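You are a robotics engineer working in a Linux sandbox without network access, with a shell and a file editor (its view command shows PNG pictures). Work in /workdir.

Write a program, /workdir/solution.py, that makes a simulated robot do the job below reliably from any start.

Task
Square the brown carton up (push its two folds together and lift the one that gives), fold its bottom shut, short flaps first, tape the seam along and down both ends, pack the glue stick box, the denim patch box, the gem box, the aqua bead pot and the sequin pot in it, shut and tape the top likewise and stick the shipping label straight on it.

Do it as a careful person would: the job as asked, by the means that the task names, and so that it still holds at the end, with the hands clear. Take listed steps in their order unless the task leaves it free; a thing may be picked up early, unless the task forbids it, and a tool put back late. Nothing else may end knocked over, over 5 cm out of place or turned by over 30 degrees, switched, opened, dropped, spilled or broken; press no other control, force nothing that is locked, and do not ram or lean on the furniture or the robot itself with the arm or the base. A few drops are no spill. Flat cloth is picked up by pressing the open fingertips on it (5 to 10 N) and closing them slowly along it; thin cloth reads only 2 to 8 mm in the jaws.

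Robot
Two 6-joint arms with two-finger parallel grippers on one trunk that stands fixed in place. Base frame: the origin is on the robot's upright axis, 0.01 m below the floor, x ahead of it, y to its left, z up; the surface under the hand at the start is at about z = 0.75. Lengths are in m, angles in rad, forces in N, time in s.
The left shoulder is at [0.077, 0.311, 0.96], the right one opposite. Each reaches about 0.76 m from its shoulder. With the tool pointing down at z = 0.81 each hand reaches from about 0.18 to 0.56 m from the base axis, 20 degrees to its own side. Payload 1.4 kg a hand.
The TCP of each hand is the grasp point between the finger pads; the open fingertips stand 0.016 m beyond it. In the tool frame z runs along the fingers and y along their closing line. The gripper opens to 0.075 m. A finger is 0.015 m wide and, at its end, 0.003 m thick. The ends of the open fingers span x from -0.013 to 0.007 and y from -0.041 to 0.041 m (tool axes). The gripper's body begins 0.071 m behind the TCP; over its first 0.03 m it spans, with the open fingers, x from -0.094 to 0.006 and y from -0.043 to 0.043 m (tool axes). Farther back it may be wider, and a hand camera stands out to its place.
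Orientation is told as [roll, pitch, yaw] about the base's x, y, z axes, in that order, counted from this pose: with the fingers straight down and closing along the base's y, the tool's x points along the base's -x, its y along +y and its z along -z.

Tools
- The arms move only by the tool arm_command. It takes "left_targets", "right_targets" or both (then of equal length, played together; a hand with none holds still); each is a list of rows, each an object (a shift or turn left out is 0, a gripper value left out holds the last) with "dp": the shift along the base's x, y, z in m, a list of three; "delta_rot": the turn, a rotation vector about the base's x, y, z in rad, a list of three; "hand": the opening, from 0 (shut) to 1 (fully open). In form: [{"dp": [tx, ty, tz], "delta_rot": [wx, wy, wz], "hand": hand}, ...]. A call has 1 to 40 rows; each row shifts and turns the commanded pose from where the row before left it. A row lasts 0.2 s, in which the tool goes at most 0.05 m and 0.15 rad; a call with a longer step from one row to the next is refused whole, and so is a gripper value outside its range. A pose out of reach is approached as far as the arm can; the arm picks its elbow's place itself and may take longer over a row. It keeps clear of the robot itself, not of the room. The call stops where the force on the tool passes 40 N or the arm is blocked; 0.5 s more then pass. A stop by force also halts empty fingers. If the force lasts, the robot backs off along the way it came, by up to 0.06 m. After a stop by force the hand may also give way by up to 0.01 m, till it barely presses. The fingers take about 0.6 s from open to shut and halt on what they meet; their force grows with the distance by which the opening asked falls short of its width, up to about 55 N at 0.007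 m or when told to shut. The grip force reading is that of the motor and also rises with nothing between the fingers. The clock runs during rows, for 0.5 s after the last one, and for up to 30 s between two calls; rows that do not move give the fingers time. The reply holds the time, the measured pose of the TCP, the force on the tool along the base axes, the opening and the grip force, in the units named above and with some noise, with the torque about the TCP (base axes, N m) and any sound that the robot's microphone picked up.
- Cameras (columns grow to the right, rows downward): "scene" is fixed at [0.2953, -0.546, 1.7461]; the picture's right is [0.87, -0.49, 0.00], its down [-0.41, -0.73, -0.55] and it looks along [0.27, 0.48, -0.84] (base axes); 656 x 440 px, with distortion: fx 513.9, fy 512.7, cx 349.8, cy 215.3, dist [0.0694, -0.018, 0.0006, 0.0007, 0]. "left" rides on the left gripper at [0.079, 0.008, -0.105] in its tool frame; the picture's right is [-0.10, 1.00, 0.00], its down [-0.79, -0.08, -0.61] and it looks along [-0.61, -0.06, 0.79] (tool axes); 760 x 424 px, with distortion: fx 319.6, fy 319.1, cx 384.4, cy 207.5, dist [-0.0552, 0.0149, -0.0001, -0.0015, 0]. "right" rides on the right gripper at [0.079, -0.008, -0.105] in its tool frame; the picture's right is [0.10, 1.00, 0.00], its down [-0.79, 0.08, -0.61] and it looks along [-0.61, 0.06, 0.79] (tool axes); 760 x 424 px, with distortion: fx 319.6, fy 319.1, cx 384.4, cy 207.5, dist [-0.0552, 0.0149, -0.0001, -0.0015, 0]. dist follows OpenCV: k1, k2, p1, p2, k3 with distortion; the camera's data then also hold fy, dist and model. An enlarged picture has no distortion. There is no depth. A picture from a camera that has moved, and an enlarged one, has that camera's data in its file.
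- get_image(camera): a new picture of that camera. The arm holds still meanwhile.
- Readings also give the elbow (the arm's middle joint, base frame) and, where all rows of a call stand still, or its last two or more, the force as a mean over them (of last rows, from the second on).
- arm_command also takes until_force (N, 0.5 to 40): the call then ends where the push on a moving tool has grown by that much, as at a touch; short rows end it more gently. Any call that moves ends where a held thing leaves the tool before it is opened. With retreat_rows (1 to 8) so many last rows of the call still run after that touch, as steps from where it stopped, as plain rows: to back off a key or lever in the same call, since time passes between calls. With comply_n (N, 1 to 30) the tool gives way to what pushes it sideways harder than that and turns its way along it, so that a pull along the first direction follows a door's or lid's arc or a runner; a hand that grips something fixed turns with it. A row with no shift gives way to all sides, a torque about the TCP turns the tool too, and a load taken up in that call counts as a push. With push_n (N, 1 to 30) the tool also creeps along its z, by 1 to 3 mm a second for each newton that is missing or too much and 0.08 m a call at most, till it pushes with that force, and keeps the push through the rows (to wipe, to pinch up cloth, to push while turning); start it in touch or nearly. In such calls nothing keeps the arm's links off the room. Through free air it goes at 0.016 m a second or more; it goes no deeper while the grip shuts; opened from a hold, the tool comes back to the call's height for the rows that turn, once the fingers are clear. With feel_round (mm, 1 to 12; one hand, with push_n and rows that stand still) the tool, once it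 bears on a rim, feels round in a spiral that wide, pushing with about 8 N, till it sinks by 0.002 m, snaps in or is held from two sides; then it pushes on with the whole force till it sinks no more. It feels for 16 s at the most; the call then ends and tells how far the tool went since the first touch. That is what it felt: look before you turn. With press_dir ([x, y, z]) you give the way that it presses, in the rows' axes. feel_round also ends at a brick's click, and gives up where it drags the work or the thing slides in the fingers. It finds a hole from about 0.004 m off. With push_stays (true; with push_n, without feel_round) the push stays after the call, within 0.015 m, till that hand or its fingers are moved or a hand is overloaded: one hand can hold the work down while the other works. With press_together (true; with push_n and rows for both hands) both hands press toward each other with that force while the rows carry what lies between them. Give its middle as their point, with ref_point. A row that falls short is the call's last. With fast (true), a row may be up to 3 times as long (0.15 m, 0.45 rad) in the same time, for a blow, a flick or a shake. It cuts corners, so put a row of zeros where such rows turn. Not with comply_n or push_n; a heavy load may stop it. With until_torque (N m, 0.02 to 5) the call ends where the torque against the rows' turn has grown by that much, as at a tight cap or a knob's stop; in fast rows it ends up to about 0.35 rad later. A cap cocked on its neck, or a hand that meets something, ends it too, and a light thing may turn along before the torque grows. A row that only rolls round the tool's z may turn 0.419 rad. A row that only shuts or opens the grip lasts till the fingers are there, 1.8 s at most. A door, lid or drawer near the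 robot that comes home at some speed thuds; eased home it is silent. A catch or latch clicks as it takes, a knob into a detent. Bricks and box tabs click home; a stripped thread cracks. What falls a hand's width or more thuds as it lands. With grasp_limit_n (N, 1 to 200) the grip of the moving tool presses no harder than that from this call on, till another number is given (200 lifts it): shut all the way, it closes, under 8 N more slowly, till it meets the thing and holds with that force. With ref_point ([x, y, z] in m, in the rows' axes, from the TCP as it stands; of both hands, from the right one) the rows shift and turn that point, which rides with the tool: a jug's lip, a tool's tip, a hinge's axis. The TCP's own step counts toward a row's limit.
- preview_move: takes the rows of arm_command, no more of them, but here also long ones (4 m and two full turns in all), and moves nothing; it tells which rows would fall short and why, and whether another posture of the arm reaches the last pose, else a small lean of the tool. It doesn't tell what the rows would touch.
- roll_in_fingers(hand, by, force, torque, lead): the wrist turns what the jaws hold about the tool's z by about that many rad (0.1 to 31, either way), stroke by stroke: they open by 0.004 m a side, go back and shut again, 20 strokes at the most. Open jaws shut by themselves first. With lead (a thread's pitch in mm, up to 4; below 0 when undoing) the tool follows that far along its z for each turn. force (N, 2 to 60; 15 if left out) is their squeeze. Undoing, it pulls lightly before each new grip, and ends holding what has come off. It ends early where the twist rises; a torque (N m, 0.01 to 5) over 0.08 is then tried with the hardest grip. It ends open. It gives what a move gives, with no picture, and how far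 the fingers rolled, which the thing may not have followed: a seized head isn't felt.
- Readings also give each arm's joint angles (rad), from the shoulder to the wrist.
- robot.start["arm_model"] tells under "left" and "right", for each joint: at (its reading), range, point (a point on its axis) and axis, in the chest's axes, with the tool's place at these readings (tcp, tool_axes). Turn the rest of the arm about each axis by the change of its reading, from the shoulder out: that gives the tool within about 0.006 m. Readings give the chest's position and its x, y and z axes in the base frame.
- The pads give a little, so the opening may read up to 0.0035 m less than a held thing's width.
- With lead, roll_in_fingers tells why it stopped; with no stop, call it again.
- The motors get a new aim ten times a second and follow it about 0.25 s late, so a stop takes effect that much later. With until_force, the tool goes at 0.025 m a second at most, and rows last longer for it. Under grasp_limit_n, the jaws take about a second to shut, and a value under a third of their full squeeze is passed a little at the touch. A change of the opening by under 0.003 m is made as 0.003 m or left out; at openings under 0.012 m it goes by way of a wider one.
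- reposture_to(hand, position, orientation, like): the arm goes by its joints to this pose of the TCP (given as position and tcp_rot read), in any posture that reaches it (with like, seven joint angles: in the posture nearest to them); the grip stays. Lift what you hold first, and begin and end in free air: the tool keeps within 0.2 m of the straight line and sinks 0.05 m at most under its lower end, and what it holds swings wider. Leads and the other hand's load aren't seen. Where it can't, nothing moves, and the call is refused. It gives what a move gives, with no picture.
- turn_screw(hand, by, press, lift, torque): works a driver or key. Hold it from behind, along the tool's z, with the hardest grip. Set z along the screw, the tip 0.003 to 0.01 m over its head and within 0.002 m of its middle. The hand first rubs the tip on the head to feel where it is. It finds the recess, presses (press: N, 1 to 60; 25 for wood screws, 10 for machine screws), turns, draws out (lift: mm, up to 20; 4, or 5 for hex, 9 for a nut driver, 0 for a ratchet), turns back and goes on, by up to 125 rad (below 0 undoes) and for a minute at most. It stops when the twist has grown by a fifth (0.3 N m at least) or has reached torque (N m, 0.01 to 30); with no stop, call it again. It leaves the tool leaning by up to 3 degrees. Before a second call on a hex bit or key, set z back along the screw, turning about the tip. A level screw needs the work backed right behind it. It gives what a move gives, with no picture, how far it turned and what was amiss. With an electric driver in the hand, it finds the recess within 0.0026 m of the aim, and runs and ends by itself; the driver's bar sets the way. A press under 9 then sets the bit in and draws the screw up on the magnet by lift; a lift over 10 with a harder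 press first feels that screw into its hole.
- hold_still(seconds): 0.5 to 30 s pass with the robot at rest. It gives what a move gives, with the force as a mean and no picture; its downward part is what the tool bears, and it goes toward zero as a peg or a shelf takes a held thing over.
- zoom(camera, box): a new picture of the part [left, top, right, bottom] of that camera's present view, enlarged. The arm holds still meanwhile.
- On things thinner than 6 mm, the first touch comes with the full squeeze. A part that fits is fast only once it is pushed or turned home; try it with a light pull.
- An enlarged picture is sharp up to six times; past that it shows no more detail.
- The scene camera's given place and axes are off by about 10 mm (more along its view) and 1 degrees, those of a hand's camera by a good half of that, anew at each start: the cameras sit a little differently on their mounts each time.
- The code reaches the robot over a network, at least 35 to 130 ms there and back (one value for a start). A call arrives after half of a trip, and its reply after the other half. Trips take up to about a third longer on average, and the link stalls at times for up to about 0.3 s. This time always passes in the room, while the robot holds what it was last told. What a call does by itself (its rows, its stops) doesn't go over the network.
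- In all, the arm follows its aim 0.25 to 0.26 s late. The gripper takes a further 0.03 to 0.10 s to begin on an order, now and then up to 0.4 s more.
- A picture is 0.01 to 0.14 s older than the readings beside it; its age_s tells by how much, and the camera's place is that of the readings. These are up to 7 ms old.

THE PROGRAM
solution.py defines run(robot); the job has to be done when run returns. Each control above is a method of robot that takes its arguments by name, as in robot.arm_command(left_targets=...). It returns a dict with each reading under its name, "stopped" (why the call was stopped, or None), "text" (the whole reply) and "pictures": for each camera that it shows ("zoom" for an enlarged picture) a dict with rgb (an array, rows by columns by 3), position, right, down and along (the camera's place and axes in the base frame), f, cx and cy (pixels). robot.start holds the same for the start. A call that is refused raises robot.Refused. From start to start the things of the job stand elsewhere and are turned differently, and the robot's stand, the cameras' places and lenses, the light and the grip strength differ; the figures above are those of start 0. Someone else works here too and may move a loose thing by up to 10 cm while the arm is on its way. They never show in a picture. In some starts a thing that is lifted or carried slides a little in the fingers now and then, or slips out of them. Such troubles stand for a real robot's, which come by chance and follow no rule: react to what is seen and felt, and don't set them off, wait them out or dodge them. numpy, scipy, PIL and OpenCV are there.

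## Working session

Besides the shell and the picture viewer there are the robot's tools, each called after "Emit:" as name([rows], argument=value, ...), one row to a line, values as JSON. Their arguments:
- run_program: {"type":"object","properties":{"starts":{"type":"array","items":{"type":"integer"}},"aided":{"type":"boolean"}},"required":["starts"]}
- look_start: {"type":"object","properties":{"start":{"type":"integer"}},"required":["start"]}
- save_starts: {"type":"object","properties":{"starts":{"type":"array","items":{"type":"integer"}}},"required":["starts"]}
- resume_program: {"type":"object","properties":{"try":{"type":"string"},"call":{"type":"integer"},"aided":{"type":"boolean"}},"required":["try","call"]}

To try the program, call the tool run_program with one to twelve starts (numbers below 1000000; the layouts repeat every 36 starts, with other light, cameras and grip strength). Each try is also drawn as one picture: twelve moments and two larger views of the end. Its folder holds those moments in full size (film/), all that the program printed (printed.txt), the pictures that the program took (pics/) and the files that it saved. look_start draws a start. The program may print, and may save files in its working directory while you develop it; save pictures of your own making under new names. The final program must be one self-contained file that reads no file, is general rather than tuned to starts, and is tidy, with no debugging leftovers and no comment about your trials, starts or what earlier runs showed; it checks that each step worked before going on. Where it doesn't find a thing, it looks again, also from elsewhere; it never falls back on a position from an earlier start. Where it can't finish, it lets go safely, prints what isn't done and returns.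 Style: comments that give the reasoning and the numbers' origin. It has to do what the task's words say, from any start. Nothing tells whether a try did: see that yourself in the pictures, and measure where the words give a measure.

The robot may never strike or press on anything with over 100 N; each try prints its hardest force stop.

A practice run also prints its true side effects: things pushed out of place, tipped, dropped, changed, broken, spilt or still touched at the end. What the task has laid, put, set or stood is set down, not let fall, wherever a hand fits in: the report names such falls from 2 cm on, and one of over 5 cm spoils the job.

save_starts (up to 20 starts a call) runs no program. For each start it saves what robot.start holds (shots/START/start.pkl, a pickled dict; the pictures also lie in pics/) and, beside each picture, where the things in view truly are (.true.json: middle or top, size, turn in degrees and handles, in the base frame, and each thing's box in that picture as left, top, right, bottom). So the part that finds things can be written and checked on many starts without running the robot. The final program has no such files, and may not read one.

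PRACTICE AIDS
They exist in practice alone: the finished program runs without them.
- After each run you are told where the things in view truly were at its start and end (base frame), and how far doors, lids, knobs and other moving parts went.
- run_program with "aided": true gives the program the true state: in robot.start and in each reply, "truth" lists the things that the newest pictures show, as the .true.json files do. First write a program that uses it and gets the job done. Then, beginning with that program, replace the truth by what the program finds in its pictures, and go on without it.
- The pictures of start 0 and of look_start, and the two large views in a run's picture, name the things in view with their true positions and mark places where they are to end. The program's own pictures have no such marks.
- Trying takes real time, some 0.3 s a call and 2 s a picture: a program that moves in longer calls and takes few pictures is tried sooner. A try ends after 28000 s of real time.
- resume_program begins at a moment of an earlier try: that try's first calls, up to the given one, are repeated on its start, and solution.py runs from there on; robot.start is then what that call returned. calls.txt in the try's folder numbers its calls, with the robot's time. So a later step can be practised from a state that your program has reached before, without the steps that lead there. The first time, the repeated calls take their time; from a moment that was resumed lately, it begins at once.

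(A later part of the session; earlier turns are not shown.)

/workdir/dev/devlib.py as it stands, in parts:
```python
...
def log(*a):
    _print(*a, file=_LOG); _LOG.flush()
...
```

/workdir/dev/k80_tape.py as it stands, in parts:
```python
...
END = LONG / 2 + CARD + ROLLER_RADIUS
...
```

Emit:
run_program(starts=[12,2,22,1,7,0,28,16,31], aided=true)

```text
start 12: the program ran to its end; ended at 1806 s after 856 calls; force stops 6, the hardest at 48 N; side effects: none; picture: runs/065_start12/film.png
truly, at the start (base frame, m): brown carton middle [0.424, -0.03, 0.735], turned -83.0 degrees; glue stick box middle [0.563, 0.27, 0.754], turned -80.0 degrees; brown carton inside top [0.38, -0.036, 0.822], turned -83.0 degrees; denim patch box middle [0.484, 0.256, 0.753], turned -80.0 degrees; gem box middle [0.403, 0.241, 0.755], turned -80.0 degrees; aqua bead pot middle [0.319, 0.271, 0.761], turned -80.0 degrees; sequin pot middle [0.335, 0.183, 0.761], turned -80.0 degrees; shipping label middle [0.633, -0.336, 0.809], turned -83.0 degrees; brown carton front bottom flap middle [0.331, -0.042, 0.735], turned to 0.0 degrees (shut 90.0, open 0.0); brown carton left bottom flap middle [0.33, -0.007, 0.742], turned to 0.0 degrees (shut 90.0, open 0.0); brown carton left wall middle [0.419, 0.005, 0.742], turned to 2.0 degrees (shut 90.0, open 0.0); brown carton back bottom flap middle [0.353, -0.211, 0.745], turned to 0.0 degrees (shut 90.0, open 0.0); brown carton back wall middle [0.446, -0.198, 0.745], turned to 178.0 degrees (shut 90.0, open 0.0); brown carton right bottom flap middle [0.362, -0.245, 0.738], turned to -0.0 degrees (shut 90.0, open 0.0); brown carton left top flap middle [0.509, 0.017, 0.742], turned to 0.0 degrees (shut 90.0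, open 0.0); brown carton right wall middle [0.451, -0.233, 0.738], turned to 2.0 degrees (shut 90.0, open 0.0)
truly, at the end (base frame, m): brown carton middle [0.487, 0.046, 0.786], turned -42.0 degrees; shipping label middle [0.417, 0.034, 0.839], turned -116.0 degrees; red tape gun middle [0.427, -0.438, 0.763], turned 9.0 degrees; denim shorts middle [0.534, 0.485, 0.767], its own corners (two of the hem, then the upper outer ends) [[0.528, 0.439, 0.735], [0.657, 0.461, 0.735], [0.645, 0.565, 0.739], [0.495, 0.575, 0.736]], the middle of its top edge [0.607, 0.513, 0.735], 18% lying open; order board middle [0.445, 0.249, 0.738], turned -80.0 degrees
truly, parts that move: brown carton front bottom flap turns from 90 (shut) to 0 (open) degrees: 0 at the start, -2.8 to 90.3 on the way, 90 at the end; brown carton left bottom flap turns from 90 (shut) to 0 (open) degrees: 0 at the start, 0 to 144.8 on the way, 89.7 at the end; brown carton left wall turns from 90 (shut) to 0 (open) degrees: 2 at the start, 2 to 126 on the way, 90.6 at the end; brown carton back bottom flap turns from 90 (shut) to 0 (open) degrees: 0 at the start, -8.5 to 90.3 on the way, 90 at the end; brown carton back wall turns from 90 (shut) to 0 (open) degrees: 178 at the start, 54 to 178 on the way, 89.4 at the end; brown carton right bottom flap turns from 90 (shut) to 0 (open) degrees: -0 at the start, -0.7 to 143.4 on the way, 89.7 at the end; brown carton left top flap turns from 90 (shut) to 0 (open) degrees: 0 at the start, -53.1 to 136.1 on the way, 89.8 at the end; brown carton right wall turns from 90 (shut) to 0 (open) degrees: 2 at the start, 2 to 126 on the way, 90.6 at the end

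start 2: the program ran to its end; ended at 2090 s after 1076 calls; force stops 0; side effects: none; picture: runs/065_start2/film.png
truly, at the start (base frame, m): brown carton middle [0.448, 0.097, 0.743], turned -87.0 degrees; glue stick box middle [0.389, 0.377, 0.761], turned 85.0 degrees; brown carton inside top [0.403, 0.095, 0.83], turned -87.0 degrees; denim patch box middle [0.469, 0.37, 0.76], turned 85.0 degrees; gem box middle [0.55, 0.363, 0.762], turned 85.0 degrees; aqua bead pot middle [0.624, 0.312, 0.768], turned 85.0 degrees; sequin pot middle [0.632, 0.401, 0.768], turned 85.0 degrees; shipping label middle [0.67, -0.236, 0.816], turned -87.0 degrees; brown carton front bottom flap middle [0.354, 0.092, 0.743], turned to 0.0 degrees (shut 90.0, open 0.0); brown carton back bottom flap middle [0.363, -0.077, 0.753], turned to 0.0 degrees (shut 90.0, open 0.0); brown carton left bottom flap middle [0.356, 0.128, 0.75], turned to 0.0 degrees (shut 90.0, open 0.0); brown carton right bottom flap middle [0.369, -0.112, 0.746], turned to -0.0 degrees (shut 90.0, open 0.0); brown carton back wall middle [0.457, -0.072, 0.753], turned to 178.0 degrees (shut 90.0, open 0.0); brown carton left wall middle [0.446, 0.132, 0.75], turned to 2.0 degrees (shut 90.0, open 0.0); brown carton right wall middle [0.459, -0.108, 0.746], turned to 2.0 degrees (shut 90.0, open 0.0); brown carton front top flap middle [0.541, 0.102, 0.743], turned to 0.0 degrees (shut 90.0, open 0.0)
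truly, at the end (base frame, m): brown carton middle [0.388, -0.082, 0.793], turned 128.0 degrees; shipping label middle [0.495, -0.004, 0.846], turned -143.0 degrees; red tape gun middle [0.451, -0.316, 0.77], turned 3.0 degrees; order board middle [0.509, 0.367, 0.745], turned 85.0 degrees; denim shorts middle [0.59, 0.604, 0.775], its own corners (two of the hem, then the upper outer ends) [[0.582, 0.558, 0.742], [0.711, 0.574, 0.742], [0.705, 0.678, 0.747], [0.555, 0.696, 0.743]], the middle of its top edge [0.665, 0.629, 0.742], 18% lying open
truly, parts that move: brown carton front bottom flap turns from 90 (shut) to 0 (open) degrees: 0 at the start, -1.6 to 90.3 on the way, 90 at the end; brown carton back bottom flap turns from 90 (shut) to 0 (open) degrees: 0 at the start, -7.1 to 90.3 on the way, 90 at the end; brown carton left bottom flap turns from 90 (shut) to 0 (open) degrees: 0 at the start, 0 to 147.4 on the way, 89.7 at the end; brown carton right bottom flap turns from 90 (shut) to 0 (open) degrees: -0 at the start, -1.2 to 145.6 on the way, 89.7 at the end; brown carton back wall turns from 90 (shut) to 0 (open) degrees: 178 at the start, 49.4 to 178 on the way, 89.6 at the end; brown carton left wall turns from 90 (shut) to 0 (open) degrees: 2 at the start, 2 to 130.6 on the way, 90.4 at the end; brown carton right wall turns from 90 (shut) to 0 (open) degrees: 2 at the start, 2 to 130.6 on the way, 90.4 at the end; brown carton front top flap turns from 90 (shut) to 0 (open) degrees: 0 at the start, -0.2 to 90.3 on the way, 90.1 at the end

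start 22: the program ran to its end; ended at 727 s after 348 calls; force stops 0; side effects: none; picture: runs/065_start22/film.png
truly, at the start (base frame, m): brown carton middle [0.445, 0.067, 0.739], turned -88.0 degrees; glue stick box middle [0.582, 0.352, 0.757], turned -90.0 degrees; brown carton inside top [0.401, 0.065, 0.826], turned -88.0 degrees; denim patch box middle [0.502, 0.352, 0.756], turned -90.0 degrees; gem box middle [0.42, 0.351, 0.758], turned -90.0 degrees; aqua bead pot middle [0.342, 0.396, 0.764], turned -90.0 degrees; sequin pot middle [0.343, 0.306, 0.764], turned -90.0 degrees; shipping label middle [0.676, -0.252, 0.812], turned -88.0 degrees; brown carton front bottom flap middle [0.351, 0.063, 0.739], turned to 0.0 degrees (shut 90.0, open 0.0); brown carton back bottom flap middle [0.358, -0.106, 0.749], turned to 0.0 degrees (shut 90.0, open 0.0); brown carton left bottom flap middle [0.354, 0.099, 0.746], turned to 0.0 degrees (shut 90.0, open 0.0); brown carton right bottom flap middle [0.363, -0.141, 0.742], turned to -0.0 degrees (shut 90.0, open 0.0); brown carton back wall middle [0.452, -0.103, 0.749], turned to 178.0 degrees (shut 90.0, open 0.0); brown carton left wall middle [0.444, 0.102, 0.746], turned to 2.0 degrees (shut 90.0, open 0.0); brown carton right wall middle [0.453, -0.138, 0.742], turned to 2.0 degrees (shut 90.0, open 0.0); brown carton front top flap middle [0.539, 0.07, 0.739], turned to 0.0 degrees (shut 90.0, open 0.0)
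truly, at the end (base frame, m): brown carton middle [0.597, 0.065, 0.874], turned 136.0 degrees; glue stick box middle [0.582, 0.352, 0.757], turned -90.0 degrees; brown carton inside top [0.537, 0.003, 0.918], turned 136.0 degrees; denim patch box middle [0.502, 0.352, 0.756], turned -90.0 degrees; gem box middle [0.42, 0.351, 0.758], turned -90.0 degrees; aqua bead pot middle [0.342, 0.396, 0.764], turned -90.0 degrees; sequin pot middle [0.343, 0.306, 0.764], turned -90.0 degrees; shipping label middle [0.676, -0.252, 0.812], turned -88.0 degrees; red tape gun middle [0.415, -0.558, 0.766], turned 30.0 degrees; order board middle [0.462, 0.351, 0.741], turned -90.0 degrees
truly, parts that move: brown carton front bottom flap turns from 90 (shut) to 0 (open) degrees: 0 at the start, -1.9 to 22.7 on the way, 9.9 at the end; brown carton back bottom flap turns from 90 (shut) to 0 (open) degrees: 0 at the start, -7.4 to 0.5 on the way, -0.6 at the end; brown carton left bottom flap turns from 90 (shut) to 0 (open) degrees: 0 at the start, -0.2 to 137.7 on the way, 89.3 at the end; brown carton right bottom flap turns from 90 (shut) to 0 (open) degrees: -0 at the start, -2.8 to 118.3 on the way, 70.9 at the end; brown carton back wall turns from 90 (shut) to 0 (open) degrees: 178 at the start, 52.6 to 178 on the way, 92.3 at the end; brown carton left wall turns from 90 (shut) to 0 (open) degrees: 2 at the start, 2 to 127.4 on the way, 87.7 at the end; brown carton right wall turns from 90 (shut) to 0 (open) degrees: 2 at the start, 2 to 127.4 on the way, 87.7 at the end; brown carton front top flap turns from 90 (shut) to 0 (open) degrees: 0 at the start, 0 to 1.7 on the way, 1.6 at the end

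start 1: the program ran to its end; ended at 623 s after 337 calls; force stops 0; side effects: none; picture: runs/065_start1/film.png
truly, at the start (base frame, m): brown carton middle [0.354, 0.058, 0.74], turned -66.0 degrees; glue stick box middle [0.521, 0.338, 0.758], turned -89.0 degrees; brown carton inside top [0.313, 0.04, 0.827], turned -66.0 degrees; denim patch box middle [0.441, 0.337, 0.757], turned -89.0 degrees; gem box middle [0.359, 0.335, 0.759], turned -89.0 degrees; aqua bead pot middle [0.281, 0.379, 0.765], turned -89.0 degrees; sequin pot middle [0.282, 0.289, 0.765], turned -89.0 degrees; shipping label middle [0.573, -0.242, 0.813], turned -111.0 degrees; brown carton left bottom flap middle [0.257, 0.054, 0.747], turned to 0.0 degrees (shut 90.0, open 0.0); brown carton front bottom flap middle [0.268, 0.02, 0.74], turned to 0.0 degrees (shut 90.0, open 0.0); brown carton left wall middle [0.339, 0.09, 0.747], turned to 2.0 degrees (shut 90.0, open 0.0); brown carton back bottom flap middle [0.335, -0.136, 0.75], turned to 0.0 degrees (shut 90.0, open 0.0); brown carton back wall middle [0.421, -0.098, 0.75], turned to 178.0 degrees (shut 90.0, open 0.0); brown carton left top flap middle [0.422, 0.126, 0.747], turned to 0.0 degrees (shut 90.0, open 0.0); brown carton right bottom flap middle [0.353, -0.166, 0.743], turned to -0.0 degrees (shut 90.0, open 0.0); brown carton front top flap middle [0.44, 0.095, 0.74], turned to 0.0 degrees (shut 90.0, open 0.0)
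truly, at the end (base frame, m): brown carton middle [0.321, 0.012, 0.744], turned -65.0 degrees; glue stick box middle [0.521, 0.338, 0.758], turned -89.0 degrees; brown carton inside top [0.282, -0.009, 0.83], turned -65.0 degrees; denim patch box middle [0.441, 0.337, 0.757], turned -89.0 degrees; gem box middle [0.359, 0.335, 0.759], turned -89.0 degrees; aqua bead pot middle [0.281, 0.379, 0.765], turned -89.0 degrees; sequin pot middle [0.282, 0.289, 0.765], turned -89.0 degrees; shipping label middle [0.574, -0.242, 0.813], turned -111.0 degrees; red tape gun middle [0.398, -0.508, 0.767], turned 40.0 degrees; order board middle [0.401, 0.336, 0.742], turned -89.0 degrees; brown carton right bottom flap middle [0.328, -0.211, 0.74], turned to 0.0 degrees (shut 90.0, open 0.0); brown carton back bottom flap middle [0.309, -0.182, 0.748], turned to 0.3 degrees (shut 90.0, open 0.0); yellow backdrop cloth middle [0.542, -0.663, 0.765], its own corners [[0.489, -0.554, 0.739], [0.549, -0.62, 0.739], [0.599, -0.722, 0.767], [0.587, -0.613, 0.755]], 18% lying open; brown carton back wall middle [0.394, -0.141, 0.748], turned to 178.0 degrees (shut 90.0, open 0.0)
truly, parts that move: brown carton left bottom flap turns from 90 (shut) to 0 (open) degrees: 0 at the start, -1.4 to 0.2 on the way, -0.8 at the end; brown carton front bottom flap turns from 90 (shut) to 0 (open) degrees: 0 at the start, 0 to 2.1 on the way, 0.9 at the end; brown carton left wall turns from 90 (shut) to 0 (open) degrees: 2 at the start, 2 to 130.3 on the way, 2 at the end; brown carton back bottom flap turns from 90 (shut) to 0 (open) degrees: 0 at the start, 0 to 2.5 on the way, 0.3 at the end; brown carton back wall turns from 90 (shut) to 0 (open) degrees: 178 at the start, 49.7 to 178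 on the way, 178 at the end; brown carton left top flap turns from 90 (shut) to 0 (open) degrees: 0 at the start, 0 to 0.1 on the way, 0.1 at the end; brown carton right bottom flap turns from 90 (shut) to 0 (open) degrees: -0 at the start, -0.2 to -0 on the way, 0 at the end; brown carton front top flap turns from 90 (shut) to 0 (open) degrees: 0 at the start, 0 to 0.2 on the way, 0.1 at the end

start 7: the program ran to its end; ended at 2328 s after 1156 calls; force stops 0; side effects: order label is still touched; picture: runs/065_start7/film.png
truly, at the start (base frame, m): brown carton middle [0.408, 0.055, 0.739], turned -30.0 degrees; glue stick box middle [0.563, 0.292, 0.757], turned -103.0 degrees; brown carton inside top [0.385, 0.017, 0.826], turned -30.0 degrees; denim patch box middle [0.485, 0.31, 0.756], turned -103.0 degrees; gem box middle [0.405, 0.328, 0.758], turned -103.0 degrees; aqua bead pot middle [0.339, 0.389, 0.764], turned -103.0 degrees; sequin pot middle [0.319, 0.301, 0.764], turned -103.0 degrees; shipping label middle [0.624, -0.244, 0.812], turned -102.0 degrees; brown carton left bottom flap middle [0.332, -0.005, 0.746], turned to 0.0 degrees (shut 90.0, open 0.0); brown carton front bottom flap middle [0.36, -0.026, 0.739], turned to 0.0 degrees (shut 90.0, open 0.0); brown carton left wall middle [0.378, 0.073, 0.746], turned to 2.0 degrees (shut 90.0, open 0.0); brown carton back bottom flap middle [0.507, -0.112, 0.749], turned to 0.0 degrees (shut 90.0, open 0.0); brown carton left top flap middle [0.423, 0.15, 0.746], turned to 0.0 degrees (shut 90.0, open 0.0); brown carton front top flap middle [0.456, 0.136, 0.739], turned to 0.0 degrees (shut 90.0, open 0.0); brown carton back wall middle [0.554, -0.031, 0.749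], turned to 178.0 degrees (shut 90.0, open 0.0); order board middle [0.446, 0.319, 0.741], turned -103.0 degrees
truly, at the end (base frame, m): brown carton middle [0.477, -0.06, 0.79], turned 133.0 degrees; shipping label middle [0.282, -0.459, 0.957], turned -180.0 degrees; red tape gun middle [0.395, -0.547, 0.766], turned 53.0 degrees; order board middle [0.459, 0.357, 0.741], turned -94.0 degrees
truly, parts that move: brown carton left bottom flap turns from 90 (shut) to 0 (open) degrees: 0 at the start, 0 to 136.2 on the way, 89.7 at the end; brown carton front bottom flap turns from 90 (shut) to 0 (open) degrees: 0 at the start, -3.4 to 90.3 on the way, 90 at the end; brown carton left wall turns from 90 (shut) to 0 (open) degrees: 2 at the start, 2 to 131.3 on the way, 90.4 at the end; brown carton back bottom flap turns from 90 (shut) to 0 (open) degrees: 0 at the start, -9.3 to 90.3 on the way, 90 at the end; brown carton left top flap turns from 90 (shut) to 0 (open) degrees: 0 at the start, -56.6 to 141.3 on the way, 89.9 at the end; brown carton front top flap turns from 90 (shut) to 0 (open) degrees: 0 at the start, -7.6 to 90.3 on the way, 90.1 at the end; brown carton back wall turns from 90 (shut) to 0 (open) degrees: 178 at the start, 48.7 to 178 on the way, 89.6 at the end; brown carton right bottom flap turns from 90 (shut) to 0 (open) degrees: -0 at the start, -1.2 to 147.5 on the way, 89.7 at the end

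start 0: the program ran to its end; ended at 1325 s after 672 calls; force stops 5, the hardest at 40 N; side effects: order sequins on the floor; order sequins was dropped, not set down; picture: runs/065_start0/film.png
truly, at the start (base frame, m): brown carton middle [0.478, -0.066, 0.751], turned -73.0 degrees; glue stick box middle [0.406, 0.19, 0.77], turned 91.0 degrees; brown carton inside top [0.435, -0.079, 0.838], turned -73.0 degrees; denim patch box middle [0.486, 0.192, 0.769], turned 91.0 degrees; gem box middle [0.568, 0.193, 0.771], turned 91.0 degrees; aqua bead pot middle [0.647, 0.149, 0.777], turned 91.0 degrees; sequin pot middle [0.645, 0.239, 0.777], turned 91.0 degrees; shipping label middle [0.696, -0.415, 0.825], turned -90.0 degrees; red tape gun middle [0.478, -0.47, 0.779], turned -10.0 degrees; brown carton right bottom flap middle [0.453, -0.288, 0.754], turned to -0.0 degrees (shut 90.0, open 0.0); brown carton back bottom flap middle [0.439, -0.256, 0.761], turned to 0.0 degrees (shut 90.0, open 0.0); brown carton back wall middle [0.528, -0.228, 0.761], turned to 178.0 degrees (shut 90.0, open 0.0); brown carton front bottom flap middle [0.388, -0.094, 0.751], turned to 0.0 degrees (shut 90.0, open 0.0)
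truly, at the end (base frame, m): brown carton middle [0.442, 0.045, 0.802], turned -27.0 degrees; denim patch box middle [0.365, 0.027, 0.768], turned -27.0 degrees; aqua bead pot middle [0.498, -0.042, 0.776], turned 77.0 degrees; shipping label middle [0.696, -0.415, 0.825], turned -90.0 degrees; red tape gun middle [0.359, -0.656, 0.779], turned -132.0 degrees; brown carton back top flap middle [0.36, -0.108, 0.896], turned to 1.2 degrees (shut 90.0, open 0.0); brown carton back wall middle [0.36, -0.109, 0.802], turned to 89.1 degrees (shut 90.0, open 0.0); brown carton left top flap middle [0.276, 0.032, 0.888], turned to -25.3 degrees (shut 90.0, open 0.0)
truly, parts that move: brown carton right bottom flap turns from 90 (shut) to 0 (open) degrees: -0 at the start, -0.3 to 140.8 on the way, 89.8 at the end; brown carton back bottom flap turns from 90 (shut) to 0 (open) degrees: 0 at the start, -7.3 to 90.3 on the way, 89.9 at the end; brown carton back wall turns from 90 (shut) to 0 (open) degrees: 178 at the start, 54.9 to 178 on the way, 89.1 at the end; brown carton front bottom flap turns from 90 (shut) to 0 (open) degrees: 0 at the start, -4.7 to 90.3 on the way, 90.1 at the end; brown carton left bottom flap turns from 90 (shut) to 0 (open) degrees: 0 at the start, -4 to 146.6 on the way, 89.8 at the end; brown carton left wall turns from 90 (shut) to 0 (open) degrees: 2 at the start, 2 to 125.1 on the way, 90.9 at the end; brown carton left top flap turns from 90 (shut) to 0 (open) degrees: 0 at the start, -53.7 to 0 on the way, -25.3 at the end; brown carton front top flap turns from 90 (shut) to 0 (open) degrees: 0 at the start, -9.6 to 2.6 on the way, -0.2 at the end

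start 28: the program ran to its end; ended at 1945 s after 926 calls; force stops 0; side effects: none; picture: runs/065_start28/film.png
truly, at the start (base frame, m): brown carton middle [0.493, 0.022, 0.75], turned -91.0 degrees; glue stick box middle [0.617, 0.331, 0.768], turned -80.0 degrees; brown carton inside top [0.449, 0.023, 0.836], turned -91.0 degrees; denim patch box middle [0.538, 0.317, 0.767], turned -80.0 degrees; gem box middle [0.458, 0.303, 0.769], turned -80.0 degrees; aqua bead pot middle [0.373, 0.334, 0.775], turned -80.0 degrees; sequin pot middle [0.389, 0.245, 0.775], turned -80.0 degrees; shipping label middle [0.673, -0.267, 0.823], turned -87.0 degrees; brown carton back bottom flap middle [0.396, -0.145, 0.76], turned to 0.0 degrees (shut 90.0, open 0.0); brown carton front bottom flap middle [0.4, 0.024, 0.75], turned to 0.0 degrees (shut 90.0, open 0.0); brown carton right bottom flap middle [0.399, -0.181, 0.753], turned to -0.0 degrees (shut 90.0, open 0.0); brown carton left bottom flap middle [0.404, 0.059, 0.757], turned to 0.0 degrees (shut 90.0, open 0.0); brown carton back wall middle [0.49, -0.147, 0.76], turned to 178.0 degrees (shut 90.0, open 0.0); brown carton right wall middle [0.489, -0.183, 0.753], turned to 2.0 degrees (shut 90.0, open 0.0); brown carton left wall middle [0.494, 0.057, 0.757], turned to 2.0 degrees (shut 90.0, open 0.0); brown carton back top flap middle [0.583, -0.15, 0.76], turned to 0.0 degrees (shut 90.0, open 0.0)
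truly, at the end (base frame, m): brown carton middle [0.363, -0.143, 0.8], turned 106.0 degrees; glue stick box middle [0.489, -0.133, 0.767], turned -76.0 degrees; denim patch box middle [0.42, -0.18, 0.766], turned -74.0 degrees; shipping label middle [0.673, -0.267, 0.823], turned -87.0 degrees; red tape gun middle [0.363, -0.639, 0.777], turned -120.0 degrees; brown carton left top flap middle [0.48, -0.239, 0.89], turned to -6.7 degrees (shut 90.0, open 0.0); brown carton front top flap middle [0.364, -0.143, 0.894], turned to 1.3 degrees (shut 90.0, open 0.0); brown carton left wall middle [0.479, -0.234, 0.8], turned to 88.0 degrees (shut 90.0, open 0.0); order board middle [0.499, 0.311, 0.752], turned -80.0 degrees; brown carton left bottom flap middle [0.465, -0.193, 0.753], turned to 89.7 degrees (shut 90.0, open 0.0)
truly, parts that move: brown carton back bottom flap turns from 90 (shut) to 0 (open) degrees: 0 at the start, -8.2 to 90.3 on the way, 90 at the end; brown carton front bottom flap turns from 90 (shut) to 0 (open) degrees: 0 at the start, -4.3 to 90.3 on the way, 90 at the end; brown carton right bottom flap turns from 90 (shut) to 0 (open) degrees: -0 at the start, -3.2 to 129.8 on the way, 89.7 at the end; brown carton left bottom flap turns from 90 (shut) to 0 (open) degrees: 0 at the start, -1 to 149.9 on the way, 89.7 at the end; brown carton back wall turns from 90 (shut) to 0 (open) degrees: 178 at the start, 48.4 to 178 on the way, 92 at the end; brown carton right wall turns from 90 (shut) to 0 (open) degrees: 2 at the start, 2 to 131.6 on the way, 88 at the end; brown carton left wall turns from 90 (shut) to 0 (open) degrees: 2 at the start, 2 to 131.6 on the way, 88 at the end; brown carton back top flap turns from 90 (shut) to 0 (open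) degrees: 0 at the start, 0 to 17.5 on the way, 6.2 at the end

start 16: the program ran to its end; ended at 1813 s after 891 calls; force stops 3, the hardest at 40 N; side effects: none; picture: runs/065_start16/film.png
truly, at the start (base frame, m): brown carton middle [0.387, 0.022, 0.742], turned -88.0 degrees; glue stick box middle [0.292, 0.296, 0.76], turned 89.0 degrees; brown carton inside top [0.342, 0.021, 0.828], turned -88.0 degrees; denim patch box middle [0.372, 0.295, 0.759], turned 89.0 degrees; gem box middle [0.454, 0.294, 0.761], turned 89.0 degrees; aqua bead pot middle [0.531, 0.248, 0.767], turned 89.0 degrees; sequin pot middle [0.532, 0.338, 0.767], turned 89.0 degrees; shipping label middle [0.613, -0.261, 0.815], turned -84.0 degrees; red tape gun middle [0.413, -0.39, 0.769], turned 16.0 degrees; order board middle [0.412, 0.295, 0.744], turned 89.0 degrees; brown carton right bottom flap middle [0.303, -0.186, 0.745], turned to -0.0 degrees (shut 90.0, open 0.0); brown carton right wall middle [0.393, -0.183, 0.745], turned to 2.0 degrees (shut 90.0, open 0.0); brown carton back bottom flap middle [0.298, -0.151, 0.751], turned to 0.0 degrees (shut 90.0, open 0.0); brown carton left wall middle [0.386, 0.057, 0.749], turned to 2.0 degrees (shut 90.0, open 0.0); brown carton left bottom flap middle [0.296, 0.054, 0.749], turned to 0.0 degrees (shut 90.0, open 0.0); brown carton back wall middle [0.392, -0.148, 0.751], turned to 178.0 degrees (shut 90.0, open 0.0)
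truly, at the end (base frame, m): brown carton middle [0.328, -0.137, 0.792], turned 116.0 degrees; shipping label middle [0.447, -0.082, 0.845], turned -154.0 degrees; red tape gun middle [0.416, -0.385, 0.769], turned 16.0 degrees; order board middle [0.412, 0.295, 0.744], turned 89.0 degrees; denim shorts middle [0.504, 0.565, 0.773], its own corners (two of the hem, then the upper outer ends) [[0.498, 0.519, 0.741], [0.626, 0.542, 0.741], [0.613, 0.646, 0.745], [0.463, 0.655, 0.742]], the middle of its top edge [0.576, 0.594, 0.741], 18% lying open; brown carton left top flap middle [0.441, -0.169, 0.839], turned to 89.9 degrees (shut 90.0, open 0.0); brown carton left wall middle [0.46, -0.207, 0.792], turned to 89.7 degrees (shut 90.0, open 0.0); brown carton front top flap middle [0.367, -0.118, 0.843], turned to 90.1 degrees (shut 90.0, open 0.0); brown carton front bottom flap middle [0.367, -0.118, 0.742], turned to 90.0 degrees (shut 90.0, open 0.0)
truly, parts that move: brown carton right bottom flap turns from 90 (shut) to 0 (open) degrees: -0 at the start, -0 to 145.3 on the way, 89.7 at the end; brown carton right wall turns from 90 (shut) to 0 (open) degrees: 2 at the start, 2 to 132.4 on the way, 89.7 at the end; brown carton back bottom flap turns from 90 (shut) to 0 (open) degrees: 0 at the start, -7.4 to 90.3 on the way, 90 at the end; brown carton left wall turns from 90 (shut) to 0 (open) degrees: 2 at the start, 2 to 132.4 on the way, 89.7 at the end; brown carton left bottom flap turns from 90 (shut) to 0 (open) degrees: 0 at the start, 0 to 142.4 on the way, 89.7 at the end; brown carton back wall turns from 90 (shut) to 0 (open) degrees: 178 at the start, 47.6 to 178 on the way, 90.3 at the end; brown carton back top flap turns from 90 (shut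) to 0 (open) degrees: 0 at the start, -3.4 to 90.3 on the way, 90.1 at the end; brown carton front bottom flap turns from 90 (shut) to 0 (open) degrees: 0 at the start, -2.4 to 90.3 on the way, 90 at the end

start 31: the program ran to its end; ended at 1782 s after 912 calls; force stops 0; side effects: none; picture: runs/065_start31/film.png
truly, at the start (base frame, m): brown carton middle [0.514, 0.099, 0.746], turned -104.0 degrees; glue stick box middle [0.44, 0.28, 0.764], turned 179.0 degrees; brown carton inside top [0.471, 0.11, 0.832], turned -104.0 degrees; denim patch box middle [0.441, 0.36, 0.763], turned 179.0 degrees; gem box middle [0.443, 0.442, 0.765], turned 179.0 degrees; aqua bead pot middle [0.489, 0.519, 0.771], turned 179.0 degrees; sequin pot middle [0.399, 0.521, 0.771], turned 179.0 degrees; shipping label middle [0.724, -0.162, 0.819], turned -88.0 degrees; brown carton back bottom flap middle [0.381, -0.042, 0.755], turned to 0.0 degrees (shut 90.0, open 0.0); brown carton right bottom flap middle [0.376, -0.077, 0.749], turned to -0.0 degrees (shut 90.0, open 0.0); order board middle [0.442, 0.4, 0.748], turned 179.0 degrees; brown carton front bottom flap middle [0.423, 0.123, 0.746], turned to 0.0 degrees (shut 90.0, open 0.0); brown carton left bottom flap middle [0.436, 0.156, 0.752], turned to 0.0 degrees (shut 90.0, open 0.0); brown carton back wall middle [0.472, -0.065, 0.755], turned to 178.0 degrees (shut 90.0, open 0.0); brown carton right wall middle [0.463, -0.1, 0.749], turned to 2.0 degrees (shut 90.0, open 0.0); brown carton left wall middle [0.523, 0.133, 0.752], turned to 2.0 degrees (shut 90.0, open 0.0)
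truly, at the end (base frame, m): brown carton middle [0.526, 0.045, 0.796], turned -47.0 degrees; shipping label middle [0.43, -0.046, 0.849], turned -135.0 degrees; order board middle [0.442, 0.401, 0.748], turned 179.0 degrees; red tape gun middle [0.584, -0.341, 0.773], turned 14.0 degrees
truly, parts that move: brown carton back bottom flap turns from 90 (shut) to 0 (open) degrees: 0 at the start, -9.1 to 90.3 on the way, 90 at the end; brown carton right bottom flap turns from 90 (shut) to 0 (open) degrees: -0 at the start, -1.1 to 140.9 on the way, 89.7 at the end; brown carton front bottom flap turns from 90 (shut) to 0 (open) degrees: 0 at the start, -3.3 to 90.3 on the way, 90 at the end; brown carton left bottom flap turns from 90 (shut) to 0 (open) degrees: 0 at the start, -0.6 to 125.6 on the way, 89.7 at the end; brown carton back wall turns from 90 (shut) to 0 (open) degrees: 178 at the start, 51.5 to 178 on the way, 89.7 at the end; brown carton right wall turns from 90 (shut) to 0 (open) degrees: 2 at the start, 2 to 128.5 on the way, 90.3 at the end; brown carton left wall turns from 90 (shut) to 0 (open) degrees: 2 at the start, 2 to 128.5 on the way, 90.3 at the end; brown carton left top flap turns from 90 (shut) to 0 (open) degrees: 0 at the start, -53.2 to 141.4 on the way, 89.9 at the end
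```

```bash
cd /workdir; for s in 12 2 22 1 7 0 28 16 31; do echo "== $s"; grep -E '^>P|BAD|GAVE|has_moved|^> #[0-9]+ locate|STOP|stopped' runs/065_start$s/printed.txt | sed -E 's/C \(.*\| moved/C moved/' | cut -c1-150 | head -24; done
```

```text
== 12
== 2
== 22
== 1
== 7
== 0
== 28
== 16
== 31
```

View /workdir/runs/065_start31/film.png

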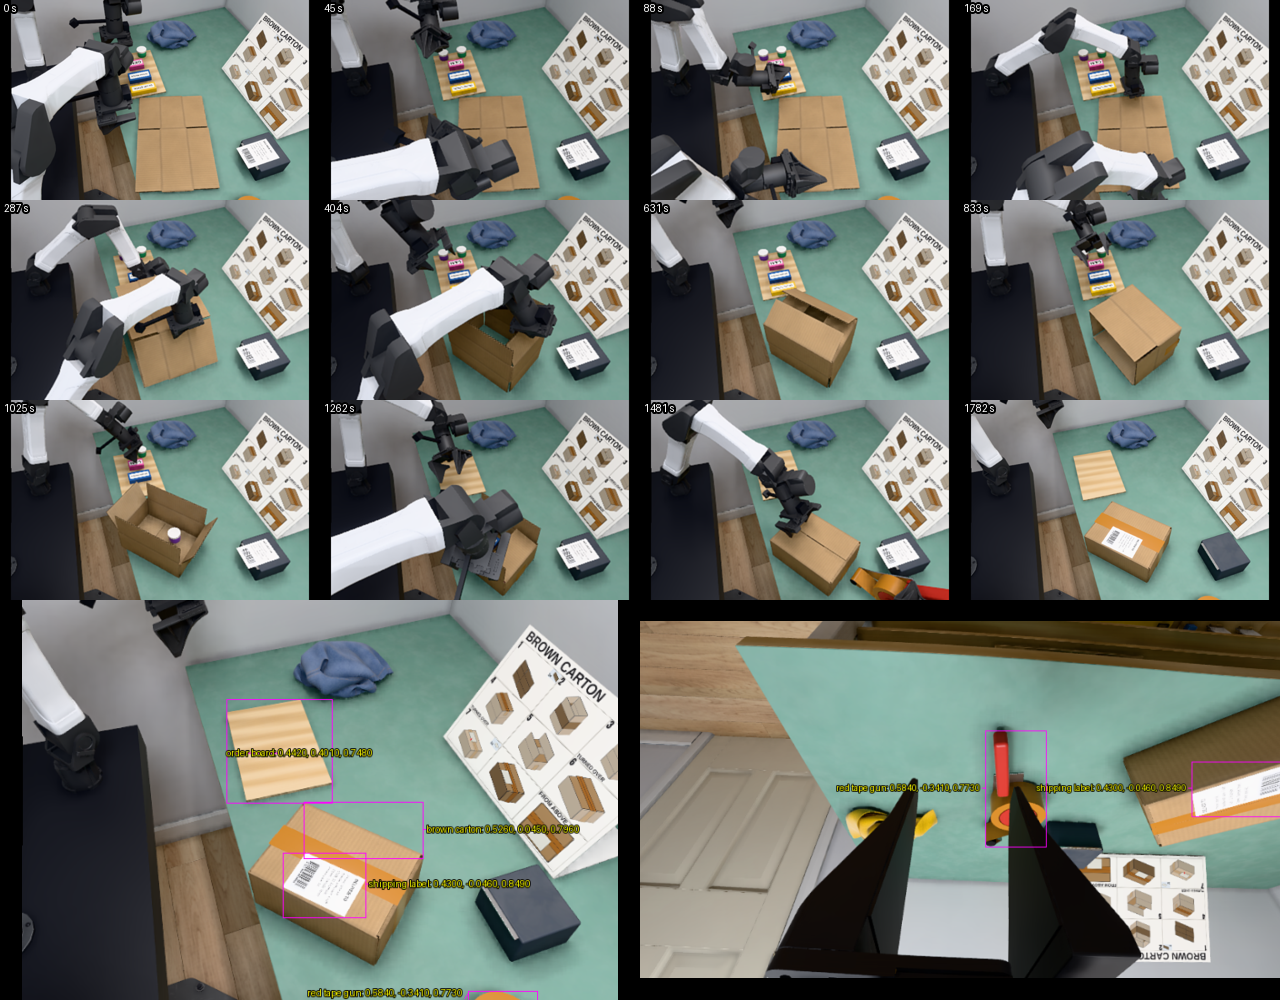

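```bash
cd /workdir; ls runs/065_start12 | head -20; cat > dev/T <<'EOF'
#!/bin/bash
# T run starts... : troubles only
r=$1; shift
for s in "$@"; do f=/workdir/runs/$(printf %03d $r)_start$s/log.txt; echo "== $s $(grep -E '^> (STEP|END)' $f | awk '{printf "%s%s ", ($2=="END"?"E":$3), ($2=="END"?$3:$4)}')"; grep -E '^>P|BAD|GAVE|has_moved|^> #[0-9]+ locate|STOP' $f | sed -E 's/C \(.*\| moved/C moved/; s/  +/ /g; s/\[ /[/g' | cut -c1-${W:-140} | head -${N:-24}; done
EOF
chmod +x dev/T; dev/T 65 12 2 22 1 7 0 28 16 31
```

```text
calls.txt
events.pkl
film
film.png
hist.pkl
log.txt
pics
printed.txt
solution.py
states.pkl
views.pkl
== 12 0#0 1#72 2#87 3#200 4#268 5#338 6#407 7#427 8#582 9#602 10#689 11#763 12#831 E#850 
>P While squaring the carton up: the carton does not stay square.
>P While squaring the carton up: the carton does not stay square.
> #342 has_moved tape gun
> #693 has_moved tape gun
> #835 locate tape gun True [6 -1 -1] 0
> #835 has_moved tape gun
> #839 locate tape gun True [6 0 -1] 0
> #850 has_moved tape gun
== 2 0#0 1#74 2#89 3#118 4#212 5#302 6#373 7#394 8#572 9#634 10#731 11#958 12#1051 E#1070 
> #147 C moved d[3 9 1] r6 c-5 f1@3 | seen d[1 1 -1] r0 c-0 f-17@3 BAD 
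> #192 has_moved carton
> #306 has_moved tape gun
> #455 has_moved gem box
> #508 locate aqua bead pot False [0 -1 0] 0
> #511 has_moved aqua bead pot
> #515 locate aqua bead pot False [2 0 0] 0
> #518 has_moved aqua bead pot
> #543 locate sequin pot True [6 -2 0] 0
> #543 has_moved sequin pot
> #547 locate sequin pot True [8 -1 0] 0
> #604 has_moved carton
> #617 has_moved carton
>P While taping the top: the carton can't be brought to where the hands reach it.
> #846 C moved d[1 4 0] r4 c0 f12@5 | seen d[-1 0 0] r0 c-0 f-17@5 BAD 
> #892 has_moved tape gun
== 22 0#0 1#74 2#91 3#121 4#213 
> #193 has_moved carton
>P While folding the long bottom flaps: the fingertip slid off its place on a long flap.
>P While folding the long bottom flaps: the fingertip slid off its place on a long flap.
>P While folding the long bottom flaps: the fingertip slid off its place on a long flap.
> GAVE UP 4
== 1 0#0 1#72 2#89 3#138 
> #154 C moved d[-86 -32 0] r12 c2 f11@0 | seen d[4 -2 0] r0 c0 f-16@0 BAD 
> #154 has_moved carton
>P While folding the short bottom flaps: the left hand was stopped on its way: out of reach.
> #176 C moved d[1 -40 -14] r0 c-29 f-0@2 | seen d[-1 -2 0] r0 c-1 f33@0 BAD 
> #191 has_moved carton
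>P While folding the short bottom flaps: there is no way to slide the carton.
>P While folding the short bottom flaps: the carton can't be brought to where the hands reach it.
> GAVE UP 3
== 7 0#0 1#74 2#91 3#201 4#268 5#339 6#414 7#436 8#658 9#872 10#951 11#1025 
> #343 has_moved tape gun
> #474 has_moved carton
> #497 locate sequin pot False [-16 -18 0] 0
> #500 has_moved sequin pot
> #528 locate gem box False [-12 -30 0] -8
> #531 has_moved gem box
> #535 has_moved gem box
> #561 locate glue stick box False [-19 -55 0] -8
> #564 locate glue stick box True [-7 1 0] 0
> #564 has_moved glue stick box
> #568 locate glue stick box False [-7 1 0] 0
> #571 has_moved glue stick box
> #599 locate denim patch box False [-15 -46 0] -8
> #602 has_moved denim patch box
> #632 has_moved aqua bead pot
> #667 has_moved carton
> #744 has_moved carton
> #760 has_moved carton
>P While folding the short top flaps: a short flap sprang back.
> #955 has_moved tape gun
>P While sticking the label on: the left hand was stopped on its way: out of reach.
> #1116 locate label feeder False [89 62 -2] -142
> #1119 locate label feeder False [150 38 -2] 131
> #1126 locate label feeder False [30 144 -2] -13
== 0 0#0 1#72 2#89 3#144 4#252 5#329 6#400 7#439 
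>P While squaring the carton up: neither fold gives.
> #153 C moved d[-2 -1 1] r1 c0 f4@2 | seen d[3 1 -1] r1 c-0 f-16@2 BAD 
> #153 has_moved carton
> #221 C moved d[-13 8 1] r1 c-2 f-30@3 | seen d[5 -1 -1] r0 c0 f30@3 BAD 
>P While folding the short bottom flaps: a short flap sprang back.
> #333 has_moved tape gun
> #410 has_moved carton
> #420 has_moved carton
> #479 has_moved gem box
> #508 has_moved denim patch box
> #536 locate aqua bead pot False [-1 -10 -1] 0
> #539 has_moved aqua bead pot
> #543 locate aqua bead pot False [2 3 -1] 0
> #546 has_moved aqua bead pot
> #574 has_moved glue stick box
> #602 locate sequin pot False [0 -10 -1] 0
> #605 has_moved sequin pot
>P While packing: the jaws missed the sequin pot.
>P While packing: the jaws missed the sequin pot.
> #653 locate sequin pot False [208 319 747] 0
> #656 locate sequin pot False [208 319 747] 0
> #659 locate sequin pot False [208 319 747] 0
> #666 locate sequin pot False [208 319 747] 0
>P While packing: the sequin pot can't be seen.
== 28 0#0 1#72 2#89 3#200 4#425 5#503 6#577 7#599 8#772 
> #101 has_moved carton
>P While squaring the carton up: neither fold gives.
> #145 has_moved carton
> #209 has_moved carton
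> #281 has_moved carton
> #291 has_moved carton
> #313 C moved d[-52 -32 0] r38 c-0 f-74@1 | seen d[2 -2 0] r1 c-1 f-36@3 BAD 
>P While folding the short bottom flaps: a short flap sprang back.
> #380 C moved d[65 166 0] r71 c-3 f-64@1 | seen d[1 -2 0] r1 c1 f-17@3 BAD 
>P While folding the short bottom flaps: a short flap sprang back.
> #507 has_moved tape gun
> #710 locate aqua bead pot False [0 0 0] 0
> #713 has_moved aqua bead pot
> #717 locate aqua bead pot False [2 -2 0] 0
> #720 has_moved aqua bead pot
> #804 has_moved carton
>P While folding the short top flaps: a short flap sprang back.
>P While folding the short top flaps: a short flap sprang back.
>P While folding the short top flaps: a short flap sprang back.
> GAVE UP 8
== 16 0#0 1#72 2#85 3#114 4#196 5#273 6#345 7#367 8#532 9#627 10#708 11#775 12#862 E#885 
> #277 has_moved tape gun
> #425 locate sequin pot False [-1 1 0] 0
> #428 has_moved sequin pot
> #476 locate aqua bead pot True [-2 7 0] 0
> #476 has_moved aqua bead pot
> #480 locate aqua bead pot True [-6 4 0] 0
> #480 has_moved aqua bead pot
> #541 has_moved carton
> #550 has_moved carton
> #712 has_moved tape gun
> #866 has_moved tape gun
> #885 has_moved tape gun
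== 31 0#0 1#72 2#88 3#143 4#211 5#296 6#368 7#390 8#580 9#614 10#705 11#795 12#883 E#906 
> #221 has_moved carton
> #300 has_moved tape gun
> #429 locate sequin pot False [2 0 0] 0
> #432 has_moved sequin pot
> #436 locate sequin pot False [-2 5 0] 0
> #439 has_moved sequin pot
> #464 has_moved glue stick box
> #492 has_moved gem box
> #517 has_moved denim patch box
> #546 locate aqua bead pot False [67 29 0] 0
> #549 has_moved aqua bead pot
> #553 locate aqua bead pot False [2 2 0] 0
> #556 has_moved aqua bead pot
> #632 has_moved carton
> #887 has_moved tape gun
```

```bash
cd /workdir; cat > dev/X <<'EOF'
#!/bin/bash
# X run start step [step2]: the '>' lines of a step
f=/workdir/runs/$(printf %03d $1)_start$2/log.txt
awk -v a=$3 -v z=${4:-$3} '/^> STEP/{on=($3>=a&&$3<=z)} on' $f | grep -E "${G:-^>}" | sed -E 's/  +/ /g; s/\[ /[/g; s/\| seen.*[0-9] (BAD)?/\1/; s/0\./\./g' | cut -c1-${W:-150}
EOF
chmod +x dev/X; for s in 12 0 28 7; do dev/X 65 $s 2; done; cat dev/P; dev/P 65 12 88 125
```

```text
> STEP 2 #87 t=152
> #121 C (.429,-.137,8) upNone c41 -0,0,0,0 0,0,0,0 | moved d[-2 -27 -29] r1 c-49 f0@3 
>P While squaring the carton up: the carton does not stay square.
> #132 C (.429,-.137,8) upNone c41 -4,0,0,0 -0,0,0,0 | moved d[-1 1 0] r1 c-0 f-3@1 
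> #159 C (.433,-.170,8) upNone c37 0,0,0,0 -3,0,0,0 | moved d[6 -56 -35] r1 c-53 f-5@0 
>P While squaring the carton up: the carton does not stay square.
> #170 C (.433,-.170,8) upNone c37 -0,0,0,0 -1,0,0,0 | moved d[-2 0 0] r1 c0 f-2@7 
> #200 C (.463,-.098,22) upNone c76 0,0,0,0 -1,0,0,0 | moved d[38 4 -2] r14 c-14 f-7@0 
> STEP 2 #89 t=150
>P While squaring the carton up: neither fold gives.
> #119 C (.473,-.120,12) upNone c15 1,-0,0,0 0,0,0,-1 | moved d[-25 23 19] r5 c13 f1@0 
> #144 C (.463,-.122,7) upNone c74 1,-0,0,0 -1,2,0,-0 | moved d[-10 -3 -3] r4 c-16 f4@3 
> STEP 2 #89 t=155
> #101 C (.494,-.059,-1) upNone c2 0,-0,0,0 0,0,0,0 | moved d[1 1 0] r0 c0 f0@0 
> #101 has_moved carton
>P While squaring the carton up: neither fold gives.
> #135 C (.510,-.022,-3) upNone c24 1,-0,0,0 0,-0,0,0 | moved d[16 39 32] r2 c23 f6@0 
> #145 C (.511,-.025,-2) upNone c18 1,-0,0,0 2,-1,-0,0 | moved d[1 -1 -8] r1 c-6 f2@0 
> #145 has_moved carton
> #171 C (.448,-.119,10) upNone c2 0,0,0,0 1,0,0,0 | moved d[28 -39 -28] r3 c-15 f4@5 
> #200 C (.438,-.067,10) upNone c87 0,0,0,0 -1,0,0,0 | moved d[-1 9 -6] r0 c-3 f-4@3 
> STEP 2 #91 t=160
> #118 C (.521,.013,37) upNone c2 -0,-0,0,0 0,0,0,0 | moved d[101 53 0] r37 c0 f0@2 
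> slide the carton 3.3
> #144 C (.521,.013,37) upNone c2 -0,-0,0,0 0,8,0,0 | moved d[101 53 3] r37 c2 f6@2 
> slide the carton 3.7
> #172 C (.401,-.004,9) upNone c2 0,-0,0,0 0,0,0,0 | moved d[-19 36 3] r9 c2 f-7@5 
> #201 C (.398,.006,8) upNone c86 0,-0,0,0 2,0,0,0 | moved d[-1 6 -1] r2 c-4 f-6@1 
#!/bin/bash
# P run start from to : log lines between two call numbers
cd /workdir; awk -v a=$3 -v b=$4 '/^#[0-9]+/{n=substr($1,2)+0} n>=a&&n<=b' runs/$(printf %03d $1)_start$2/log.txt | grep -v -E "${X:-get_|hold t=}" | sed -E "s/ arm_ t=[0-9.]+//; s/ +/ /g; s/\[ /[/g; s/ (bb|fb|lb|rb)=90//g; s/ t90//; s/ W=90\.[0-9]//; s/ hand out of reach, approached as far as the arm can//; s/0\.([0-9])/.\1/g" | cut -c1-${W:-260}
#88 | L[.396 .111 .791] e[-2 0 -3] r[0 1 0] F[1 1 5] w.0
#89 | R[.452 -.326 .793] e[-5 7 -3] r[0 1 1] F[1 -1 3] w.0
#93 | L[.397 .11 .791] e[-1 -1 -3] r[0 0 0] F[3 0 0] w.0 | R[.455 -.334 .792] e[-2 -1 -3] r[0 1 -1] F[-1 2 1] w.0
#94 | L[.394 .112 .794] e[-4 1 0] r[0 1 0] F[5 -1 -4] w.0 | R[.455 -.335 .792] e[-2 -2 -3] r[0 1 0] F[-1 0 -3] w.0
#95 | L[.393 .111 .748] e[-5 0 4] r[0 1 0] F[-1 2 10] w.0 | R[.455 -.335 .745] e[-3 -2 0] r[0 1 0] F[1 1 6] w.0
#96 | L[.393 .112 .748] e[-7 15 3] r[2 2 0] F[-9 15 16] w.0 | R[.455 -.329 .746] e[-1 -10 0] r[-1 0 0] F[9 -6 2] w.0
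#97 | L[.395 .11 .746] e[-5 13 2] r[2 2 1] F[-1 1 1] w.0 | R[.458 -.339 .747] e[2 -20 2] r[-4 -1 -1] F[0 -2 1] w.0 C[.425, -.031, .735] y-83 t0 W=2.0 !! stopped in row 3 (left hand): the force on the tool passed its limit at 48 N (the readings are from after t
#98 | L[.397 .1 .748] e[0 2 -2] r[1 0 0] F[-5 25 6] w.0 | R[.453 -.329 .746] e[-2 -6 0] r[-2 1 0] F[-1 -26 6] w.0 C[.427, -.029, .735] y-83 t0 W=2.0
#99 | L[.397 .099 .746] e[-3 2 2] r[0 1 0] F[-10 28 16] w.0 | R[.454 -.32 .785] e[-1 -4 7] r[-2 0 0] F[2 -25 0] w.0 C[.427, -.028, .735] y-83 t0 W=15.7
#100 | L[.399 .097 .747] e[-1 0 3] r[-1 1 0] F[-2 9 14] w.0 | R[.454 -.301 .829] e[1 -3 7] r[0 0 0] F[0 -9 -1] w.0 C[.428, -.029, .736] y-83 t0 W=31.6
#101 | L[.4 .096 .748] e[0 -1 4] r[-1 0 0] F[-1 4 12] w.0 | R[.452 -.265 .872] e[3 1 9] r[0 -1 0] F[-1 -6 -1] w.0 C[.428, -.031, .736] y-83 t0 W=5.7
#102 | L[.4 .098 .748] e[-1 7 -6] r[1 1 0] F[-1 4 -6] w.0 | R[.448 -.237 .89 ] e[2 1 7] r[0 -1 0] F[0 -6 -1] w.0 C[.428, -.029, .736] y-83 t0 W=61.7
#103 | L[.4 .1 .746] e[-4 30 -6] r[5 2 3] F[-5 18 24] w.0 | R[.442 -.22 .9 ] e[-2 7 0] r[0 0 0] F[0 -3 -4] w.0 C[.427, -.031, .737] y-84 t1 W=69.4
#104 | L[.402 .099 .746] e[-5 54 -3] r[20 4 3] F[-1 2 1] w.0 | R[.443 -.222 .902] e[1 -11 -2] r[0 0 0] F[2 -1 1] w.0 C[.43, -.038, .737] y-85 t1 W=72.2 !! stopped in row 3 (left hand): the force on the tool passed its limit at 40 N (the readings are from after
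#105 | L[.404 .099 .744] e[-5 70 -3] r[20 6 4] F[-1 2 0] w.0 | R[.443 -.218 .903] e[5 -36 6] r[-2 -1 0] F[3 0 0] w.0 C[.432, -.041, .738] y-85 t1 W=75.3 !! stopped in row 5 (left hand): the force on the tool passed its limit at 41 N (the readings are from afte
#106 | L[.411 .092 .743] e[2 60 -4] r[15 5 5] F[0 1 -2] w.0 | R[.44 -.195 .894] e[7 -47 12] r[-2 0 0] F[2 0 0] w.0 C[.436, -.047, .738] y-86 t1 W=87.8 !! stopped in row 5 (left hand): the force on the tool passed its limit at 40 N (the readings are from after 
#107 | L[.417 .083 .743] e[9 47 -4] r[10 3 6] F[0 1 -1] w.0 | R[.435 -.16 .877] e[4 -35 14] r[-1 0 0] F[3 1 -1] w.0 C[.438, -.056, .738] y-87 t1 W=104.6 !! stopped in row 6 (left hand): the force on the tool passed its limit at 40 N (the readings are from afte
#110 | L[.416 .078 .744] e[1 1 0] r[0 0 0] F[-1 0 -1] w.0 | R[.45 -.286 .912] e[-1 -6 7] r[0 0 0] F[-3 1 -3] w.0 C[.437, -.056, .736] y-88 t0 W=45.6
#111 | L[.405 .065 .783] e[1 5 -5] r[1 1 1] F[5 0 -6] w.0 C[.431, -.067, .756] y-84 t10 W=41.0
#112 | L[.343 .087 1.014] e[-1 -1 -2] r[1 0 -1] F[1 -2 -5] w75.0 C[.424, -.073, .735] y-82 t0 W=41.2
#113 | R[.33 -.273 1.045] e[-1 -3 5] r[1 1 1] F[6 0 4] w75.0
#117 | L[.288 -.064 1.035] e[-4 -1 -1] r[0 1 -1] F[-5 7 -6] w75.0
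#118 | R[.294 -.211 1.041] e[1 -5 4] r[0 0 0] F[-5 1 -6] w75.0
> #121 C (.429,-.137,8) upNone c41 -0,0,0,0 0,0,0,0 | moved d[-2 -27 -29] r1 c-49 f0@3 | seen d[1 -1 0] r1 c-0 f-4@0 
>P While squaring the carton up: the carton does not stay square.
#122 | L[.289 -.062 1.033] e[-3 1 -3] r[1 1 0] F[-5 7 -5] w75.0
#123 repo t=26.4 | L[.29 -.062 1.033] e[1 1 0] r[0 0 0] F[0 1 0] w75.0
#124 | R[.293 -.211 1.042] e[0 -4 5] r[0 0 0] F[-5 2 -5] w75.0
#125 repo t=262.4 | R[.293 -.209 1.041] e[0 1 0] r[0 0 0] F[0 0 0] w75.0
```

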